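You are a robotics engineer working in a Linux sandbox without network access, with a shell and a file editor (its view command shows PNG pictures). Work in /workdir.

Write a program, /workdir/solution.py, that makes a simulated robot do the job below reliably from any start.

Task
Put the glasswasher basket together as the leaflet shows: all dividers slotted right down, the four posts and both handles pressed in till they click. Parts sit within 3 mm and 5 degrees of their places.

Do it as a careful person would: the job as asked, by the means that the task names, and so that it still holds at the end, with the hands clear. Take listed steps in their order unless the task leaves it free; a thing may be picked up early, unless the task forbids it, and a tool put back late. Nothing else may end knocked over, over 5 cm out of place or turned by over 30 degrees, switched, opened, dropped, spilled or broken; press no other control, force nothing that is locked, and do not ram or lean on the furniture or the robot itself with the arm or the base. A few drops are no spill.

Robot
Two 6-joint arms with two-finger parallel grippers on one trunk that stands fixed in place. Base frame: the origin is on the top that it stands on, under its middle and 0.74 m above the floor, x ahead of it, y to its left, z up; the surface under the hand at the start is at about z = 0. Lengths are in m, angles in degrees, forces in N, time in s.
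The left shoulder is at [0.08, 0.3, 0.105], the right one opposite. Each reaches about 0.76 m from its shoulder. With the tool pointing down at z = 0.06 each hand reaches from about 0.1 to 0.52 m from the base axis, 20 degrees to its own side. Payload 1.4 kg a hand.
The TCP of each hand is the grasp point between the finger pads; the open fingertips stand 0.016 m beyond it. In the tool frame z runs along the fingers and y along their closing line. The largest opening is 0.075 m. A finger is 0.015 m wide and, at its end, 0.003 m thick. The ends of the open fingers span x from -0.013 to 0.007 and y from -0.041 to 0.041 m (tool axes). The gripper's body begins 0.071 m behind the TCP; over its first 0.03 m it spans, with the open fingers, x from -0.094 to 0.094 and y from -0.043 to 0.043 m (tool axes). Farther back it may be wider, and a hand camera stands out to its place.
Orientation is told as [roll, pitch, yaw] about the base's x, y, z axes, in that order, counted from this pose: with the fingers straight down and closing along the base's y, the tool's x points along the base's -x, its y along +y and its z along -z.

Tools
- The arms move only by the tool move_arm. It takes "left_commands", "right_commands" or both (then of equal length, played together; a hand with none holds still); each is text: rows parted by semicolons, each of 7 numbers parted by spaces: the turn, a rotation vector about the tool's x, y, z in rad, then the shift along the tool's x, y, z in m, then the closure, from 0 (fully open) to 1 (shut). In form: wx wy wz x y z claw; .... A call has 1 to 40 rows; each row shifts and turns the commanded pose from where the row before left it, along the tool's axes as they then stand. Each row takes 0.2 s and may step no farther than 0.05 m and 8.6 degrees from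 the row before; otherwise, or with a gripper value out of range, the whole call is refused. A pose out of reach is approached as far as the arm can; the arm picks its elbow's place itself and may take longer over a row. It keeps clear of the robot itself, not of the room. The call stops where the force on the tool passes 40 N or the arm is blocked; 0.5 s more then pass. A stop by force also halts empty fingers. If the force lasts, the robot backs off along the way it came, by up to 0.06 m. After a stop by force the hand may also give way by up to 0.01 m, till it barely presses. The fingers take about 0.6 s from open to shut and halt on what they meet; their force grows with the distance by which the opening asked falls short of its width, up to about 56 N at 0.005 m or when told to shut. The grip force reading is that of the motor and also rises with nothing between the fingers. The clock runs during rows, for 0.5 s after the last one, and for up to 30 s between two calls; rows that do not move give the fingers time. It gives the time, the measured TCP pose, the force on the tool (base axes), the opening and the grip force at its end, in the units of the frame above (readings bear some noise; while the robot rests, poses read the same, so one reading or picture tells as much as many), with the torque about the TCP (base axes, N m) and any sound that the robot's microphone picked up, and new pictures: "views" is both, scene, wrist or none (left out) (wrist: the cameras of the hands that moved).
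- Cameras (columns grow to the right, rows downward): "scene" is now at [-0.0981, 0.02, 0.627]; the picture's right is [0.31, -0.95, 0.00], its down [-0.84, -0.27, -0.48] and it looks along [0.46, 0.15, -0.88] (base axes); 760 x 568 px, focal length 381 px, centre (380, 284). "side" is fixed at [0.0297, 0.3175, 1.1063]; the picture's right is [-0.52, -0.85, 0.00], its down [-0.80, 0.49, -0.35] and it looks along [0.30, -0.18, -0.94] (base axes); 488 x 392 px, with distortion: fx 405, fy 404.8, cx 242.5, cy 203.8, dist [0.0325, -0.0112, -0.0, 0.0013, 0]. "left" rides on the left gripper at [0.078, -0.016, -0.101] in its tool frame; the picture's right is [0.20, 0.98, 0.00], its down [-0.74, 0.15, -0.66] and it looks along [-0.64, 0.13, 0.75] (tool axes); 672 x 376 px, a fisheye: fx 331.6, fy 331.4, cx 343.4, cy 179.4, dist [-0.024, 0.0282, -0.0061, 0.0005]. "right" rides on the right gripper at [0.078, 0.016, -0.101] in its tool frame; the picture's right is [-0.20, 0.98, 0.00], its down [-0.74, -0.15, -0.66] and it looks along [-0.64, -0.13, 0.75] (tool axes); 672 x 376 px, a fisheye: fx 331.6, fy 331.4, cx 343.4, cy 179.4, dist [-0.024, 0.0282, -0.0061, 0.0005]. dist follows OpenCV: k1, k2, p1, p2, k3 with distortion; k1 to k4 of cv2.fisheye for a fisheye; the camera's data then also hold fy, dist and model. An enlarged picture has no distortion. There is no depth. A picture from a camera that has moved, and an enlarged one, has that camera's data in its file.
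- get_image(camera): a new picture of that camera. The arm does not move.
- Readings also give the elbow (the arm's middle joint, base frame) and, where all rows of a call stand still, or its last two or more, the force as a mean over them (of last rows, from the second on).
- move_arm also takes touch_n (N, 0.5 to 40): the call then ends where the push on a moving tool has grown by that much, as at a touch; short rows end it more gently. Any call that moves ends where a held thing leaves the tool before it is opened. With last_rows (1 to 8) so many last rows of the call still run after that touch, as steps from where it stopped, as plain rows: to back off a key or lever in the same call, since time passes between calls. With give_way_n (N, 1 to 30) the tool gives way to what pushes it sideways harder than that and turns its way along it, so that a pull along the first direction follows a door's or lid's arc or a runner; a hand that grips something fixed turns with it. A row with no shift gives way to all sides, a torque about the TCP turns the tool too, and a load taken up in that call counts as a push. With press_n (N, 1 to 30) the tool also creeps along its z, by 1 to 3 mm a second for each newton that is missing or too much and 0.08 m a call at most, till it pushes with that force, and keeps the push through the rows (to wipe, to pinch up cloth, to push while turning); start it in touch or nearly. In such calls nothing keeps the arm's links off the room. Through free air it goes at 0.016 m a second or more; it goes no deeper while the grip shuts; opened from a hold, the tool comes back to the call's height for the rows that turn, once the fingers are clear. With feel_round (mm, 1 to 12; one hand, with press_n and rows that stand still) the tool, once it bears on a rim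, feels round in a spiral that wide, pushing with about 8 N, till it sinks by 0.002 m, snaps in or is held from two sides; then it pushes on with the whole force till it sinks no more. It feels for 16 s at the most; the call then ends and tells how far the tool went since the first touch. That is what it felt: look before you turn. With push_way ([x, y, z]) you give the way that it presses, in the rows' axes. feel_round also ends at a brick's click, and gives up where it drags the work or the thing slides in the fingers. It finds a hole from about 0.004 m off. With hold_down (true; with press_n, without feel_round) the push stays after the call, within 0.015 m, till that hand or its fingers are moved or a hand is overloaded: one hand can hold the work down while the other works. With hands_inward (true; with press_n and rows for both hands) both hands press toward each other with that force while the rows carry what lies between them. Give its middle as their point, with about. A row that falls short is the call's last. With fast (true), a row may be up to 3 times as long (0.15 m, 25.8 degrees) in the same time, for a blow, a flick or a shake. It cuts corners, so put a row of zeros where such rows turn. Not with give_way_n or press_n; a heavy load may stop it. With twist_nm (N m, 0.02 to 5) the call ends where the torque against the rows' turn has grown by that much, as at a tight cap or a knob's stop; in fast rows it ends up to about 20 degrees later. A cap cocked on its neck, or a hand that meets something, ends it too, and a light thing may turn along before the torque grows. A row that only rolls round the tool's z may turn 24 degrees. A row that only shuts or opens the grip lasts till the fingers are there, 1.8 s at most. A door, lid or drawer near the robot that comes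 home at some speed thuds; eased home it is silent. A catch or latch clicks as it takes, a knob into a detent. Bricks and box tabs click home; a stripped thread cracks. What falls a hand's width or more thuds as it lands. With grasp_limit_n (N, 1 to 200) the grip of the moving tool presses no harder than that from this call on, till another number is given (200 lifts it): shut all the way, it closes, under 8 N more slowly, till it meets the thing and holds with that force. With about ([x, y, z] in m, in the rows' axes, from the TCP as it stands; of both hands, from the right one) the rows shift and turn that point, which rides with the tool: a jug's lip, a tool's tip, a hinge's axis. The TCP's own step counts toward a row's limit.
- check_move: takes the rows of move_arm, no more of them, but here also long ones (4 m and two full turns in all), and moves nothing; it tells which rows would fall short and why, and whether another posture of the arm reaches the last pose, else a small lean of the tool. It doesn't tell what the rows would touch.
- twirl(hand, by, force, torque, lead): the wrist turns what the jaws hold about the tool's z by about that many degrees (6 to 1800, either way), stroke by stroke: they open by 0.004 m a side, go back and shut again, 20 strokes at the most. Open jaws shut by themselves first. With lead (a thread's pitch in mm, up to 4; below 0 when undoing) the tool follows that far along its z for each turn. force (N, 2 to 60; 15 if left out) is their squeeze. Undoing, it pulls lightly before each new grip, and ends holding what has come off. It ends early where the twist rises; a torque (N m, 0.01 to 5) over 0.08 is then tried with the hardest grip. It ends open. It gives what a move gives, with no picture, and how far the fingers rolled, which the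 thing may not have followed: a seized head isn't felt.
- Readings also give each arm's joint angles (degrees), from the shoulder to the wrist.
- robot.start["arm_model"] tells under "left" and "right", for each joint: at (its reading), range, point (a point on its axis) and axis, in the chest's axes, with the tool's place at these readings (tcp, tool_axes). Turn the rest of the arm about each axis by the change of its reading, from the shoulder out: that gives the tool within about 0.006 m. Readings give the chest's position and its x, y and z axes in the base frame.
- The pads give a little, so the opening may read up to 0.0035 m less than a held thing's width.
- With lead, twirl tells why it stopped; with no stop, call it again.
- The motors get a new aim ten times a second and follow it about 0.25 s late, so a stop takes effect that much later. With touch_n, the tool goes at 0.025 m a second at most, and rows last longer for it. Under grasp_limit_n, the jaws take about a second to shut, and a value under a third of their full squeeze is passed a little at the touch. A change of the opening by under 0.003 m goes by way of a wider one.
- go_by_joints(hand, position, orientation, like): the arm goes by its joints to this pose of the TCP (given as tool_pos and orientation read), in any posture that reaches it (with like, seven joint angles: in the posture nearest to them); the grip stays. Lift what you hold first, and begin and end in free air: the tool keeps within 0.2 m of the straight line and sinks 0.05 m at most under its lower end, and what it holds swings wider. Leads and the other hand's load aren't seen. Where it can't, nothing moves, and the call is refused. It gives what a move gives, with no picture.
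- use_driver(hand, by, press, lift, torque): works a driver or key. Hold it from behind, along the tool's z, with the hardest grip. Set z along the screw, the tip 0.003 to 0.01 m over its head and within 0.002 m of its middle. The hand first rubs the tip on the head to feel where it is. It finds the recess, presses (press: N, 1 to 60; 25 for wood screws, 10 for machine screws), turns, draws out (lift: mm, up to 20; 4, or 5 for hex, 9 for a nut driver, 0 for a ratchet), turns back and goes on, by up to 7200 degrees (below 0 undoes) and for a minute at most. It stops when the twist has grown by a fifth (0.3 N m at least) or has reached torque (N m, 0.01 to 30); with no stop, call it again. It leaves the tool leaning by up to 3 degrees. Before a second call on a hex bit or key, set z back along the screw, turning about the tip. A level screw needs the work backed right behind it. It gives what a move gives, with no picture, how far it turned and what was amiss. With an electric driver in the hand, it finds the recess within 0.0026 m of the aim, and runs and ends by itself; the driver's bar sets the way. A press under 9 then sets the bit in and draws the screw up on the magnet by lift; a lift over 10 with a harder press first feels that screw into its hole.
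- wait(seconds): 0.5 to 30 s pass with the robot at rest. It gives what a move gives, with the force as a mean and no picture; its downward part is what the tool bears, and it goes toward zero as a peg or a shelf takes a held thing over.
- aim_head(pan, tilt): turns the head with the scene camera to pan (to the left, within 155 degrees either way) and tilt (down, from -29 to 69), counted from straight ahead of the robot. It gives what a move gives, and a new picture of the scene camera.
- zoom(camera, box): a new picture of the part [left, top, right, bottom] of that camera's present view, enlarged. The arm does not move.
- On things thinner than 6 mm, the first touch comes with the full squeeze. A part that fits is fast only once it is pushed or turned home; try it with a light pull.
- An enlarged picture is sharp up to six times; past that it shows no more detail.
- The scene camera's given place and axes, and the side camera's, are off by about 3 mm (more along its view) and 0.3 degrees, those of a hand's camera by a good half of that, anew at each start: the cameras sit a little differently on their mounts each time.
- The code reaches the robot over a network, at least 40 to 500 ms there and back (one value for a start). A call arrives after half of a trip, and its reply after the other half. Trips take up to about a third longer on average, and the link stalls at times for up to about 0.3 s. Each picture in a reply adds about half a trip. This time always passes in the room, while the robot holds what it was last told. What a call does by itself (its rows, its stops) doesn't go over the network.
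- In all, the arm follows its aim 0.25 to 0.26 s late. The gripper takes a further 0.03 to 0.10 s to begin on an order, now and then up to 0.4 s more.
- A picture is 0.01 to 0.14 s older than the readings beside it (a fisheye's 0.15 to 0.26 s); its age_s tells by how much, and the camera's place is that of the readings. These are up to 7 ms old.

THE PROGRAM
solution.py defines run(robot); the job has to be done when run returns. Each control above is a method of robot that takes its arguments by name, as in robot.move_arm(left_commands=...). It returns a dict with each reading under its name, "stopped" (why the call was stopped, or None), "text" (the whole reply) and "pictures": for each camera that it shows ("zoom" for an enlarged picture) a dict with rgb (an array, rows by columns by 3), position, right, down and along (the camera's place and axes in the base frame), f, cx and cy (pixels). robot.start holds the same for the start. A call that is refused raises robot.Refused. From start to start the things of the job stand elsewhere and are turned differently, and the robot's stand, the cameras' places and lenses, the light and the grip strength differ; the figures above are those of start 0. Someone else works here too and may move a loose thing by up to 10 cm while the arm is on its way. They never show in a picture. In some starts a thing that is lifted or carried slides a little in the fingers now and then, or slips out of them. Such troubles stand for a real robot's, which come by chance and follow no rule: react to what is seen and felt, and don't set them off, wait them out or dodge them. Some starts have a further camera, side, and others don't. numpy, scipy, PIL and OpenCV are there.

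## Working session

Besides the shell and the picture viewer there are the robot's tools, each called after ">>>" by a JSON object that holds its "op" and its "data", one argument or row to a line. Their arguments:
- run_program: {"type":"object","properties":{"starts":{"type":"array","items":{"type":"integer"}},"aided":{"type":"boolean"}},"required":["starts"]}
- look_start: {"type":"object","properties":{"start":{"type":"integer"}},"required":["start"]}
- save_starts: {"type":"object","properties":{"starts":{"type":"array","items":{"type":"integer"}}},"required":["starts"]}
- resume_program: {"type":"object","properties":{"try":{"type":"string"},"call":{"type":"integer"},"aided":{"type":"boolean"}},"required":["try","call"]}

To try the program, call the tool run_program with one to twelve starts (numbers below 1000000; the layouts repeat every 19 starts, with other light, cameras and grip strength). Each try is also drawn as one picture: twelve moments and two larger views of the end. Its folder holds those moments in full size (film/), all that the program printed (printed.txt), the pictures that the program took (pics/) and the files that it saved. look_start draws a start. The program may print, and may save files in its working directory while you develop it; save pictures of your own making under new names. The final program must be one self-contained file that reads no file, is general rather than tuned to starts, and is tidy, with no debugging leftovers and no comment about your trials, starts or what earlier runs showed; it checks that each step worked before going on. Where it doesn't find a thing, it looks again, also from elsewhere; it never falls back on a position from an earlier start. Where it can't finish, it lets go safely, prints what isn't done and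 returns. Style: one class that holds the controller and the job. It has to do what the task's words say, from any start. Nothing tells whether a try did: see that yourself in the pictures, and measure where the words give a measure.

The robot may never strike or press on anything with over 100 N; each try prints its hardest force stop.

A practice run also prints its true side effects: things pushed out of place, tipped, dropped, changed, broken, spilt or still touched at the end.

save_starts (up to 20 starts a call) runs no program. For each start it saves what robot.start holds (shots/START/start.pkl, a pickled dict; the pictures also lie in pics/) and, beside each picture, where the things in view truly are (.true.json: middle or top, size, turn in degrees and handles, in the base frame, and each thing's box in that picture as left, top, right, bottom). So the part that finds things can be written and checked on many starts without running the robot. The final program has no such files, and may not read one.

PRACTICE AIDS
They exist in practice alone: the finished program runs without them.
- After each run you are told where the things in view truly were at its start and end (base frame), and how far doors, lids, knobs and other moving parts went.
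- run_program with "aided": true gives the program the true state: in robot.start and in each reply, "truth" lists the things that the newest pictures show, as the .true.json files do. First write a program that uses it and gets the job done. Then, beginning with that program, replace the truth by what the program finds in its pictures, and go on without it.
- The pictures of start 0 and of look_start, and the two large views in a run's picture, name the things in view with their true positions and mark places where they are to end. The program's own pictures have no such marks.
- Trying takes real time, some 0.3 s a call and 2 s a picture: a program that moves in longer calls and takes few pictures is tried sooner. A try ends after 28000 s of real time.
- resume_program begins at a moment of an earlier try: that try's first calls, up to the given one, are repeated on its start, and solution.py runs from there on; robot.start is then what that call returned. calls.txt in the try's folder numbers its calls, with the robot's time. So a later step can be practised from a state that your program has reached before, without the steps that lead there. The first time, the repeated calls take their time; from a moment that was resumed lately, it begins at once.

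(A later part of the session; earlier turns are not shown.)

```bash
cd /workdir && wc -l src/*.py && cat build.sh
```

```text
   72 src/a_geometry.py
  187 src/b_shapes.py
  286 src/c_vision.py
  145 src/d_arms.py
  457 src/e_job.py
  311 src/f_steps.py
 1458 total
#!/bin/bash
# build.sh [debug|final]: joins the sources into core.py and writes solution.py
cd /workdir; cat src/[a-z]_*.py > dev/core.py
if [ "$1" = final ]; then cp dev/core.py solution.py; elif [ -n "$1" ]; then cat dev/core.py dev/debug.py > solution.py; [ -f "dev/$1.py" ] && [ "$1" != debug ] && cat "dev/$1.py" >> solution.py; fi; true
```

```bash
cd /workdir && cat src/d_arms.py
```

```text
# ---------------------------------------------------------------- arms

JOINTS = [0, 1, 3, 4, 5, 6]
STIFFNESS = np.array([80, 80, 80, 10, 10, 10])  # N m per radian
MAST = [(Record(boxes=np.array([(0, 0, .06, .045, .045, .06)])), pose()),
        (Record(boxes=np.array([(0, 0, .27, .028, .028, .27)])), pose(.1 * Z, -22 * DEG * Y))]


def arm_geometry(start, side):
    model = start['arm_model'][side]
    chest = frame(start['chest position'], start['chest axes'])
    arm = Record(side=side, sign=1 if side == 'left' else -1,
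                 at=np.radians(model['at'])[JOINTS], limits=np.radians(model['range'])[JOINTS],
                 points=apply(chest, np.array(model['point'])[JOINTS]),
                 axes=unit(np.array(model['axis'])[JOINTS]) @ chest[:3, :3].T,
                 tool=chest @ frame(model['tcp'], model['tool_axes']))
    base, shoulder, elbow, cuff, wrist, roll = arm.points
    arm.wrist = wrist + arm.axes[4] * dot(roll - wrist, arm.axes[4])
    arm.straight = arm.at[2] - np.arccos(dot(unit(elbow - shoulder), unit(cuff - elbow)))
    arm.limits += np.array([1, -1]) * DEG
    arm.limits[2, 0] = arm.straight + 9 * DEG
    arm.foot = np.array([(*base[:2] + (0, y), .04, .045) for y in (-.07, .07)])
    motor = unit(wrist - arm.wrist)
    links = [(0, base * (1, 1, .5), shoulder, 2, .06), (1, shoulder, elbow, 5, .045),
             (2, elbow, cuff, 5, .045), (3, cuff, arm.wrist, 2, .042),
             (3, arm.wrist + .05 * motor, arm.wrist + .075 * motor, 2, .04)]
    arm.links = [(link, np.c_[np.linspace(a, b, count), [radius] * count])
                 for link, a, b, count, radius in links]
    return arm


def link_poses(arm, q):
    T = pose(turn=(q - arm.at)[..., None] * arm.axes)
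    T[..., :3, 3] = arm.points - (T[..., :3, :3] @ arm.points[..., None])[..., 0]
    for i in range(1, 6):
        T[..., i, :, :] = T[..., i - 1, :, :] @ T[..., i, :, :]
    return T


def tool_at(arm, q):
    return link_poses(arm, q)[..., 5, :, :] @ arm.tool


def jacobian(arm, q):
    """Shift and turn of the tool for a turn of each joint."""
    links = link_poses(arm, q)
    axes = (links[:, :3, :3] @ arm.axes[..., None])[..., 0]
    points = apply(links, arm.points[:, None])[:, 0]
    return np.c_[np.cross(axes, (links[5] @ arm.tool)[:3, 3] - points), axes].T


def joints_for(arm, tools):
    """Joint angles, with the elbow up, for tool poses or as near to them as the arm gets."""
    def in_plane(vector, normal):
        return dot(vector, np.cross(normal, Z)) - 1j * vector[..., 2]

    motion = tools @ inv(arm.tool)
    rotation = motion[..., :3, :3]
    base, shoulder, elbow, cuff = arm.points[:4]
    pitch_axis, swing_axis, roll_axis = arm.axes[3:]
    wrist = rotation @ arm.wrist + motion[..., :3, 3] - base
    normal = unit(np.cross(Z, wrist))
    roll = rotation @ roll_axis
    swing = unit(np.cross(normal, roll))
    root, upper, fore, neck, ahead = in_plane(np.array(
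        [shoulder - base, elbow - shoulder, cuff - elbow, arm.wrist - cuff, swing_axis]), pitch_axis)
    pitch = in_plane(swing, normal) / ahead
    span = in_plane(wrist, normal) - root - neck * pitch
    bend = (np.abs(span) ** 2 - abs(upper) ** 2 - abs(fore) ** 2) / (2 * abs(upper * fore))
    bend = np.arccos(np.clip(bend, -1, np.cos(arm.limits[2, 0] - arm.straight))) - np.angle(fore / upper)
    lean = np.angle(span) - np.angle(upper + fore * np.exp(1j * bend))
    own = (swing[..., None, :] @ rotation)[..., 0, :]
    q = arm.at + np.stack([
        np.arctan2(np.cross(pitch_axis, normal) @ arm.axes[0], normal @ pitch_axis),
        lean, bend, np.angle(pitch) - lean - bend,
        np.arccos(np.clip(dot(normal, roll), -1, 1)) - np.arccos(dot(pitch_axis, roll_axis)),
        np.arctan2(np.cross(own, swing_axis) @ roll_axis, own @ swing_axis)], -1)
    return np.clip((q + np.pi) % (2 * np.pi) - np.pi, *arm.limits.T)


def slack(arm, q):
    """Degrees left to the nearest joint limit; 2 mm of stretch or of room ahead of the base count as one."""
    room = np.minimum(q - arm.limits[:, 0], arm.limits[:, 1] - q) / DEG
    stretch = np.cos((arm.limits[2, 0] - arm.straight) / 2) - np.cos((q[..., 2] - arm.straight) / 2)
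    links = link_poses(arm, q)
    wrist = apply(links[..., 3, :, :], [arm.wrist])[..., 0, :] - arm.points[0]
    ahead = dot(wrist, links[..., 0, :3, :3] @ np.cross(arm.axes[1], Z))
    room[..., 4] -= 12
    return np.minimum(room.min(-1), np.minimum(stretch * .51, ahead - .05) / .002)


def hand_balls(sign, opening):
    """Balls (place, radius) that fill a gripper and its camera, in the tool's frame."""
    balls = []
    for z, far, count in ((14, -5, 4), (9, -12, 4), (3, -19, 4), (-6, -29, 5),
                          (-17, -43, 5), (-31, -64, 5), (-46, -90, 6)):
        radius = 1.5 + .18 * (16 - z)
        balls += [(x, side * (opening / MM / 2 + radius), z, radius) for side in SIGNS
                  for x in np.linspace(8 - radius, far + radius, count)]
    balls += [(x, y, -71, 15) for x in (-79, -55, -30, -6) for y in (-29, 0, 29)]
    balls += [(-44, 0, z, 31) for z in (-105, -135)] + [(-78, 0, -96, 19)]
    balls += [(x, -sign * 12, -115, 9) for x in (0, 20, 40, 60)] + [(86, -sign * 16, -111, 18)]
    return np.array(balls) * MM


def carried(T, balls):
    places = apply(T, balls[:, :3])
    return np.concatenate([places, np.broadcast_to(balls[:, 3:], places.shape[:-1] + (1,))], -1)


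def link_balls(arm, q):
    links = link_poses(arm, q)
    return np.concatenate([carried(links[..., i, :, :], balls) for i, balls in arm.links], -2)


def gap(balls, others):
    """Least distance between sets of balls."""
    a, b = balls[..., :3], others[..., :3]
    squares = dot(a, a)[..., None] + dot(b, b)[..., None, :] - 2 * a @ np.swapaxes(b, -1, -2)
    return (np.sqrt(np.abs(squares)) - balls[..., 3:] - others[..., None, :, 3]).min((-1, -2))


def clearance(balls, things):
    """Least distance from each set of balls to the table and the things, up to 5 cm."""
    every = np.float32(balls.reshape(-1, 4))
    room = np.minimum(every[:, 2] - every[:, 3], .05)
    for thing, T in things:
        local = apply(np.float32(inv(T)), every[:, :3])
        low = (thing.boxes[:, :3] - thing.boxes[:, 3:]).min(0) - .05
        high = (thing.boxes[:, :3] + thing.boxes[:, 3:]).max(0) + .05
        near = np.flatnonzero(np.maximum(low - local, local - high).max(1) < every[:, 3])
        beyond = np.abs(local[near, None] - thing.boxes[:, :3]) - thing.boxes[:, 3:]
        apart = np.linalg.norm(np.maximum(beyond, 0), axis=2) + np.minimum(beyond.max(2), 0)
        room[near] = np.minimum(room[near], apart.min(1) - every[near, 3])
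    return room.reshape(balls.shape[:-1]).min(-1)


def corrected(arm, tools, sense=1):
    """True poses of the hand for poses as read (sense 1), or the other way round (sense -1)."""
    wrist = link_poses(arm, joints_for(arm, tools))[..., 4, :3, :3]
    result = pose(turn=sense * wrist @ arm.twist) @ tools
    result[..., :3, 3] = tools[..., :3, 3] + sense * arm.offset
    return result
```

```bash
cd /workdir && cat src/e_job.py
```

```text
# ---------------------------------------------------------------- the job

FULL_OPENING = .075
HOVER = .03
PAD_TORQUE = .45  # N m; under more, a part turns between the pads
RELAY_COST, IMPOSSIBLE = 5, 1000
BASKET_FIT, CONFIRMED_FIT = .6, .45  # a worse fit means that the basket has been moved
ATTEMPTS = 8


def raised(T, height):
    return pose(height * Z) @ T


def approach(tools, top):
    """Poses above these from which a hand looks at a part with this top: a safe one, then a close one."""
    back = tools @ pose(-.025 * Z)
    return [pose(np.maximum(0, top + height - back[..., 2:3, 3]) * Z) @ back for height in (.038, .02)]


def on_table(T):
    return pose(T[:3, 3] * (1, 1, 0), turn_of(T) * Z)


def sits(kind, T, place):
    """Whether a part that was seen at T is in this place."""
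    return T is not None and np.abs(apply(inv(place) @ T, kind.ends) - kind.ends).max() < .004


def penalty(shortfall):
    return np.maximum(shortfall, 0) ** 2


class BasketAssembly:
    """The controller and the job.  A step that fails raises RuntimeError."""

    def __init__(self, robot):
        self.robot, self.state = robot, robot.start
        self.pictures = dict(robot.start['pictures'])
        self.gains = {name: white_balance(picture['rgb']) for name, picture in self.pictures.items()}
        self.arms = [arm_geometry(robot.start, side) for side in ('left', 'right')]
        for arm in self.arms:
            arm.command = self.reading(arm)
            arm.mount = inv(arm.command) @ camera_pose(self.pictures[arm.side])
            arm.opening, arm.load, arm.in_step, arm.tried = FULL_OPENING, None, False, []
            arm.twist, arm.offset, arm.offsets = np.zeros(3), np.zeros(3), []
        self.levelling, self.heading = pose(), 0
        self.basket, self.least_fit = None, BASKET_FIT
        self.seated, self.loose = [], []
        self.snapped = False
        self.failures = (RuntimeError, ValueError, robot.Refused)
        self.pans = [Record(pose=None, racks=racks, parts=list(stock)) for racks, stock in zip(RACKS, STOCKS)]
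        self.fixtures = []

    # ------------------------------------------------------------ readings

    def ask(self, control, **arguments):
        """Calls the robot, and listens for the snap of a part going home."""
        reply = getattr(self.robot, control)(**arguments)
        self.snapped |= 'snap' in reply['text']
        return reply

    def reading(self, arm):
        angles = Rotation.from_euler('xyz', self.state[arm.side + '_orientation'], degrees=True)
        return pose(self.state[arm.side + '_tool_pos'], angles.as_rotvec()) @ HAND_DOWN

    def joints(self, arm):
        return np.radians(self.state[arm.side + '_joint angles'])[JOINTS]

    def upward_force(self, arm):
        return self.state[arm.side + '_force'][2]

    def tool(self, arm):
        return corrected(arm, self.reading(arm))

    def other(self, arm):
        return self.arms[arm is self.arms[0]]

    def eye(self):
        return apply(self.levelling, self.pictures['scene']['position'])

    def limbs(self, arm, bulk=1):
        return np.vstack([arm.foot, link_balls(arm, self.joints(arm)) * (1, 1, 1, bulk)])

    def body(self, arm, bulk=1):
        hand = hand_balls(arm.sign, self.state[arm.side + '_gripper_width'])
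        return np.vstack([self.limbs(arm, bulk), carried(self.tool(arm), hand)])

    def assembly(self):
        return [(BASKET, pose())] + self.seated + self.loose

    def things(self):
        """All that stands on the table, as far as it is known."""
        things = MAST + self.fixtures
        if self.basket is not None:
            things += placed(self.basket, self.assembly())
        for pan in self.pans:
            if pan.pose is not None:
                things += placed(pan.pose, [(PAN, pose())] + pan.racks + pan.parts)
        return things

    def loads(self):
        return [(arm.load.kind, self.tool(arm) @ inv(arm.load.grip)) for arm in self.arms if arm.load]

    # ------------------------------------------------------------ moving

    def play(self, arm, commands, rest=2):
        """Sends the hand through these poses, as read, or as near to them as it gets."""
        commands = list(commands) or [arm.command]
        commands = tool_at(arm, joints_for(arm, np.array(commands + commands[-1:] * rest)))
        closure = np.clip(1 - arm.opening / FULL_OPENING, 0, 1)
        for batch in np.split(commands, range(40, len(commands), 40)):
            starts = [arm.command, *batch[:-1]]
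            steps = inv(starts) @ batch
            rows = np.c_[turn_of(steps), steps[:, :3, 3], np.full(len(steps), closure)]
            text = '; '.join(' '.join(f'{value:.6f}' for value in row) for row in rows)
            self.state = self.ask('move_arm', **{arm.side + '_commands': text})
            arm.command = batch[-1]
            if self.state['stopped']:
                arm.command, arm.in_step = self.reading(arm), False
                raise RuntimeError(self.state['stopped'])
            short = re.search(r'out of reach\D*(\d+)', self.state['text'])
            if short:
                arm.command, arm.in_step = starts[int(short[1]) - 1], False
                raise RuntimeError(f'the {arm.side} arm fell short')
            if arm.load and not self.holds(arm, arm.load.kind):
                raise RuntimeError(f'the {arm.load.kind.name} has slipped out')

    def holds(self, arm, kind):
        return max(kind.thickness - .0045, .001) < self.state[arm.side + '_gripper_width'] < kind.thickness + .003

    def get_in_step(self, arm):
        """Rows count from the robot's commanded pose; this makes that pose known."""
        here = {'position': 'tool_pos', 'orientation': 'orientation', 'like': 'joint angles'}
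        reading = self.reading(arm)
        with suppress(self.robot.Refused):
            self.state = self.ask('go_by_joints', hand=arm.side, **{
                name: list(self.state[f'{arm.side}_{key}']) for name, key in here.items()})
            arm.command, arm.in_step = reading, True

    def glide(self, arm, *commands, step=.012, **options):
        way = []
        for start, end in zip((arm.command,) + commands, commands):
            way += between(start, end, step)
        self.play(arm, way, **options)

    def set_opening(self, arm, opening):
        arm.opening = opening
        self.play(arm, [], rest=4)

    def settle(self, arm, tool):
        """Brings the hand to a nearby true pose, making up for the joints' friction."""
        target = corrected(arm, tool, -1)
        for share in (1, .9, .7, .7):
            miss = inv(self.reading(arm)) @ target
            if np.linalg.norm(miss[:3, 3]) < 1.5 * MM and np.linalg.norm(turn_of(miss)) < .8 * DEG:
                return
            self.glide(arm, arm.command @ pose(share * miss[:3, 3], share * turn_of(miss)))
            lag = np.linalg.norm((arm.command - self.reading(arm))[:3, 3])
            if lag > (.02 if self.upward_force(arm) > 7 else .035):
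                raise RuntimeError(f'the {arm.side} hand is held up')

    def route(self, arm, start, end):
        """Joint angles along a short way that keeps the hand and its load clear."""
        things, neighbour = self.things(), self.body(self.other(arm))
        own = hand_balls(arm.sign, max(arm.opening, self.state[arm.side + '_gripper_width']))
        if arm.load:
            own = np.vstack([own, carried(inv(arm.load.grip), arm.load.kind.balls)])

        def dense(corners, count):
            share = np.linspace(0, 1, count, endpoint=False)[:, None]
            return np.vstack([a + share * (b - a) for a, b in zip(corners, corners[1:])] + [end])

        def judge(vias):
            q = dense([start, *vias, end], 9)
            tools, links = corrected(arm, tool_at(arm, q)), link_balls(arm, q)
            balls = np.concatenate([carried(tools, own), links[:, 7:]], 1)
            room = np.minimum(clearance(balls, things), gap(balls, neighbour) - .01)
            room = np.min([room, gap(carried(tools, own), links[:, :7]), gap(carried(tools, own), arm.foot)], 0)
            steps = np.linalg.norm(np.diff(balls[:, ::6, :3], axis=0), axis=2).max(1)
            gone = np.r_[0, steps.cumsum()]
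            wanted = np.minimum(.03, np.minimum(room[0] + .25 * gone, room[-1] + .25 * (gone[-1] - gone)))
            risk = penalty((wanted - room) / .005).max() + penalty(1 - slack(arm, q[1:-1])).max()
            return gone[-1] + risk, risk, vias

        def drawn_back(q, height):
            for _ in range(3):
                slopes = jacobian(arm, q) * np.array([1, 1, 1, .2, .2, .2])[:, None]
                slopes[:, 3] *= q[3] < arm.limits[3, 1] - 8 * DEG
                q = q + slopes.T @ np.linalg.solve(slopes @ slopes.T + 1e-4 * np.eye(6), np.r_[Z, 0 * Z]) * height / 3
            return q

        best = judge([start + (end - start) / 3, end + (start - end) / 3])
        for a, b in product((.03, .07, .12), repeat=2):
            if best[1] > .1:
                best = min(best, judge([drawn_back(start, a), drawn_back(end, b)]), key=lambda way: way[0])
        random = np.random.default_rng(0)
        for attempt in range(250):
            if best[1] < .1 + attempt / 200:
                break
            change = random.normal(size=(2, 6)) * random.choice([3, 8, 20]) * DEG * (random.random((2, 6)) < .5)
            best = min(best, judge(best[2] + change), key=lambda way: way[0])
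        if best[1] > 25:
            raise RuntimeError(f'no clear way for the {arm.side} arm')
        return dense([start, *best[2], end], 40)

    def travel(self, arm, tool):
        """Takes the hand through free air to a true pose."""
        if not arm.in_step:
            self.get_in_step(arm)
        if arm.offsets:
            arm.offset = min(arm.offsets, key=lambda known: np.linalg.norm(known[0] - tool[:3, 3]))[1]
        target = corrected(arm, tool, -1)
        end = joints_for(arm, target)
        if np.linalg.norm((tool_at(arm, end) - target)[:3, 3]) > .015:
            raise RuntimeError(f'the {arm.side} arm does not reach there')
        way = tool_at(arm, self.route(arm, self.joints(arm), end))
        steps = inv(way[:-1]) @ way[1:]
        length = np.r_[0, np.maximum(np.linalg.norm(steps[:, :3, 3], axis=1) / .03,
                                     np.linalg.norm(turn_of(steps), axis=1) / (6 * DEG)).cumsum()]
        rows = np.arange(int(length[-1]) + 4)
        pace = np.minimum(1, (np.minimum(rows, rows[::-1]) + 1) / 4).cumsum()
        marks = np.searchsorted(length, pace[:-1] / pace[-1] * length[-1])
        self.glide(arm, *way[marks], target, step=.045)

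    def park(self, arm):
        """Takes the arm out of the head camera's sight of the work."""
        place = arm.points[0] * (1, 1, 0) + (.24, .02 * arm.sign, .38)
        if np.linalg.norm(self.tool(arm)[:3, 3] - place) > .03:
            self.travel(arm, pose(place, -80 * DEG * Y) @ HAND_DOWN)

    # ------------------------------------------------------------ looking

    def aim_head(self, heading):
        before = camera_pose(self.pictures['scene'])
        self.state = self.ask('aim_head', pan=float(heading), tilt=55)
        self.pictures['scene'] = self.state['pictures']['scene']
        turn = camera_pose(self.pictures['scene']) @ inv(before)
        self.levelling, self.heading = turn @ self.levelling @ inv(turn), heading

    def look_round(self, find, name):
        """Calls find with the head turned this way and that till it gives something."""
        for heading in (self.heading, self.heading, 45, -45, 0):
            self.aim_head(heading)
            found = find()
            if found is not None:
                return found
        raise RuntimeError(name + ' is not in sight')

    def view(self, camera, picture, correction):
        image = cv2.GaussianBlur(picture['rgb'].astype(np.float32) * self.gains[camera], (0, 0), .8)
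        return Record(image=image, pose=correction @ camera_pose(picture), focal=picture['f'],
                      centre=np.array([picture['cx'], picture['cy']]), things=[],
                      balls=np.vstack([self.body(arm, bulk=1.4) for arm in self.arms]))

    def scene_view(self, points=None):
        """The head camera's picture, enlarged round these points."""
        whole = self.view('scene', self.pictures['scene'], self.levelling)
        size = np.array(whole.image.shape[1::-1])
        pixels = np.array([0 * size, size]) if points is None else project(whole, points)[0]
        half = size / 2 * np.clip(((np.ptp(pixels, axis=0) + 24) / size).max(), 1 / 6, 1)
        middle = np.clip((pixels.min(0) + pixels.max(0)) / 2, half, size - half)
        box = [int(value) for value in (*(middle - half), *(middle + half))]
        return self.view('scene', self.ask('zoom', camera='scene', box=box)['pictures']['zoom'], self.levelling)

    def wrist_view(self, arm):
        height, width = self.pictures[arm.side]['rgb'].shape[:2]
        box = [int(.14 * width), 0, int(.86 * width), int(.7 * height)]
        picture = self.ask('zoom', camera=arm.side, box=box)['pictures']['zoom']
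        return self.view(arm.side, picture, self.tool(arm) @ inv(self.reading(arm)))

    def learn_hand(self, arm, tool):
        """Notes how far the true pose of the hand is from its reading."""
        reading = self.reading(arm)
        wrist = link_poses(arm, self.joints(arm))[4, :3, :3]
        arm.twist, arm.offset = turn_of(tool @ inv(reading)) @ wrist, (tool - reading)[:3, 3]
        arm.offsets = [known for known in arm.offsets if np.linalg.norm(known[0] - tool[:3, 3]) > .05]
        arm.offsets.append((tool[:3, 3], arm.offset))

    def locate_hand(self, arm, group, where, things=()):
        """Learns where the hand truly is from its camera's view of a group with a known pose."""
        view, tool = self.wrist_view(arm), self.tool(arm)
        view.things = list(things)
        result = solve([(group, where, view, [-1])], [doubt(tool, 1.5 if arm.offsets else 3, 6)], tries=8)
        if result.quality < .5:
            raise RuntimeError(f'the camera of the {arm.side} hand does not show what it should')
        self.learn_hand(arm, result.moves[0] @ tool)

    def search_basket(self):
        """Searches all that the head camera sees for the basket."""
        for guess in search([(BASKET, pose())], self.scene_view()):
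            if self.basket is not None and dot(guess[:3, 0], self.basket[:3, 0]) < 0:
                guess = guess @ flat(0, 0, 0, 180)
            view = self.scene_view(apply(guess, corners_of([(BASKET, pose())])))
            view.things = self.loads()
            result = fit(self.assembly(), view, guess, (.4, .4, 2), 8)
            if result.quality > .5:
                return result.pose
        return None

    def find_basket(self):
        """Finds the basket, faces it and corrects the head camera's pose by it."""
        seen = self.look_round(self.search_basket, 'the basket')
        self.heading = .7 * np.arctan2(seen[1, 3], seen[0, 3]) / DEG
        self.level_camera(self.look_round(self.search_basket, 'the basket'))

    def level_camera(self, seen):
        """Corrects the head camera's pose so that the basket stands flat on the table."""
        eye = self.eye()
        upright = pose(turn=np.cross(seen[:3, 2], Z))
        ray = upright[:3, :3] @ (seen[:3, 3] - eye)
        self.basket = upright @ seen
        self.basket[:3, 3] = eye - ray * eye[2] / ray[2]
        self.levelling = self.basket @ inv(seen) @ self.levelling

    def check_basket(self, view):
        """Follows the basket in a scene view; gives its fit near its last place."""
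        view.things = self.loads()
        result = fit(self.assembly(), view, on_table(self.basket), (.15, .15, 1), (4, 4, .5), enough=.65)
        if result.quality > .6:
            self.basket = result.pose
        return result

    def basket_view(self, parts=()):
        return self.scene_view(corners_of(placed(self.basket, [(BASKET, pose()), *parts])))

    def follow_basket(self, parts=()):
        """A view of the basket and these parts; if the basket has been moved, it is searched for."""
        view = self.basket_view(parts)
        if self.check_basket(view).quality > .7:
            return view
        self.find_basket()
        return self.basket_view(parts)

    def measure_pan(self, pan, guess):
        """Measures where a pan near this pose and the parts in it stand."""
        group, others = pan.racks + pan.parts, placed(self.basket, self.assembly()) + self.loads()
        view = self.scene_view(apply(guess, corners_of(group)))
        view.things = others
        result = fit(group, view, guess, (.3, .3, 2), (6, 6, 1.5))
        if result.quality < .55:
            return None
        pan.pose = on_table(result.pose)
        for index, (kind, local) in enumerate(pan.parts):
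            view.things = others + placed(result.pose, pan.racks + pan.parts[:index] + pan.parts[index + 1:])
            own = fit([(kind, pose())], view, result.pose @ local, .1, (.2 if kind.pins else 4, .2, .2), enough=.6)
            if own.quality > .55:
                pan.parts[index] = kind, inv(result.pose) @ own.pose
        return pan

    def search_pan(self, pan):
        view = self.scene_view()
        view.things = placed(self.basket, self.assembly()) + self.loads()
        guesses = search(pan.racks + pan.parts, view)
        return next((pan for guess in guesses if self.measure_pan(pan, guess)), None)

    def find_pan(self, pan):
        if pan.pose is None or not self.measure_pan(pan, pan.pose):
            ahead = self.heading
            self.look_round(lambda: self.search_pan(pan), 'a pan')
            self.aim_head(ahead)

    def sight_load(self, arm):
        """Measures the hand and the part in it against the basket; gives the part's pose.
        The part stays between the pads, but its weight may have drawn it down or turned it."""
        load, tool = arm.load, self.tool(arm)
        guess, held = tool @ inv(load.first_grip), [(load.kind, pose())]
        nearby = self.basket @ pose(np.clip(apply(inv(self.basket), guess[:3, 3]), -.1, .1) * (1, 1, 0) + .07 * Z)
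        scene = self.scene_view(np.vstack([corners_of(placed(tool @ inv(load.grip), held)),
                                           apply(nearby, np.array(rectangle(0, 0, .1, .06)) @ [X, Y])]))
        from_above = self.check_basket(scene)
        wrist = self.wrist_view(arm)
        beyond = Record(**{**vars(wrist), 'things': self.loads()})
        scene.things = wrist.things = placed(self.basket, self.assembly())
        sightings = [(held, guess, scene, (1, 1)), (held, guess, wrist, (0, 1)),
                     (self.assembly(), self.basket, beyond, (-1, 0))]
        pads = guess @ pose(load.first_grip[:3, 3])
        result = solve(sightings, [doubt(tool, 1, 4), doubt(pads, load.kind.play, (.7, 1, 7))],
                       start=np.outer((0, 1), load.slide))
        in_place = np.average([from_above.quality, result.shares[2]], weights=[*from_above.evidence, result.evidence[2]])
        if result.quality < .5 or in_place < self.least_fit:
            raise RuntimeError(f'the {load.kind.name} and the basket are not seen as they should be')
        load.slide = result.state[1]
        self.learn_hand(arm, result.moves[0] @ tool)
        load.grip = inv(result.pose) @ result.moves[0] @ tool
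        return result.pose

    # ------------------------------------------------------------ planning

    def stance_costs(self, arm, tools, opening, away, things):
        """How awkward it is for the hand to work at each pose and to pass the poses away from it."""
        shape, tools = tools.shape[:-2], tools.reshape(-1, 4, 4)
        costs = np.full(len(tools), np.inf)
        stations = np.stack([tools, *away(tools)], 1)
        targets = corrected(arm, stations, -1)
        q = joints_for(arm, targets)
        short = np.linalg.norm((tool_at(arm, q) - targets) * (.2, .2, .2, 1), axis=(2, 3))
        room = (slack(arm, q) - short / MM).min(1)
        able = room > -9
        if able.any():
            hand, as_read = (carried(T[able], hand_balls(arm.sign, opening)) for T in (stations, targets))
            links, guarded = link_balls(arm, q[able]), np.vstack([arm.foot, self.limbs(self.other(arm))])
            balls = np.concatenate([hand, links[..., 7:, :]], 2)
            own = np.minimum(gap(hand, links[..., :7, :]), gap(as_read, guarded))
            free = np.min([clearance(balls, things), own - .004,
                           gap(balls[..., ::3, :], self.body(self.other(arm))) - .002], (0, 2))
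            costs[able] = np.where(free > -3 * MM, penalty((12 - room[able]) / 3)
                                   + penalty((12 - free / MM) / 5) + penalty(2.5 - free / MM), np.inf)
        return costs.reshape(shape)

    def fitting_costs(self, arm, kind, place, grips):
        """For each grip, the least cost of fitting the part, and the pose that it then has."""
        goals = self.basket @ place @ kind.turns
        tools = goals[:, None] @ grips
        costs = self.stance_costs(arm, tools, kind.thickness + .012,
                                  lambda T: [raised(T, kind.entry + HOVER)], self.things() + [(kind, goals[0])])
        hand, eye = hand_balls(arm.sign, kind.thickness), self.eye()
        for i, j in np.argwhere(np.isfinite(costs)):
            tool = raised(tools[i, j], kind.entry)
            balls = np.vstack([carried(tool, hand), link_balls(arm, joints_for(arm, tool))])
            costs[i, j] += 4 * hidden(apply(raised(goals[i], kind.entry), kind.spots), eye, balls=balls).mean()
        tilt = np.arccos(np.clip(-grips[:, 2, 2], -1, 1)) / DEG
        costs += (grips[:, 0, 3] / .04) ** 2 + ((tilt - 20) / 25) ** 2
        return costs.min(0), goals[costs.argmin(0)]

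    def taking_costs(self, arm, kind, where):
        """For each grip, the least cost of taking the part from there, and the hand's pose for it."""
        top = corners_of([(kind, where)])[:, 2].max()
        tools = where @ kind.turns[:, None] @ kind.grips
        costs = self.stance_costs(arm, tools, kind.thickness + .016, lambda T: approach(T, top),
                                  self.things() + [(kind, where)])
        for failed in arm.tried:
            costs += 10 * np.exp(-np.sum(((tools - failed) * (5, 5, 5, 40)) ** 2, (-1, -2)))
        return costs.min(0) + (kind.grips[:, 0, 3] / .1) ** 2, where @ kind.turns[costs.argmin(0)]

    def plan(self, kind, sources, places, first=None):
        """Shares the places out among the parts and plans the hardest move, or that of the first part.
        If no arm does well both at a part and at its place, the part is first stood in another place."""
        def table(costs, poses):
            return np.array([[costs(arm, T)[0] for arm in self.arms] for T in poses])

        put = table(lambda arm, place: self.fitting_costs(arm, kind, place, kind.grips), places)
        take = table(lambda arm, T: self.taking_costs(arm, kind, T), sources + [self.basket @ T for T in places])
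        moves = np.minimum(take[:, None] + put, IMPOSSIBLE)
        direct, onward = np.split(moves.min((2, 3)), [len(sources)])
        ways = direct[..., None] + np.where(np.eye(len(places)), 0, RELAY_COST + onward)
        costs = ways.min(1)
        source, goal = max(zip(*linear_sum_assignment(costs)),
                           key=lambda pair: (pair[0] == first, costs[pair] % IMPOSSIBLE))
        if costs[source, goal] >= IMPOSSIBLE:
            raise RuntimeError(f'no way to bring a {kind.name} to its place')
        place = ways[source, :, goal].argmin()
        side, grip = np.unravel_index(moves[source, place].argmin(), moves.shape[2:])
        return Record(arm=self.arms[side], source=source, grip=kind.grips[grip], place=places[place], goal=places[goal],
                      pose=self.taking_costs(self.arms[side], kind, sources[source])[1][grip], cost=costs[source, goal])
```

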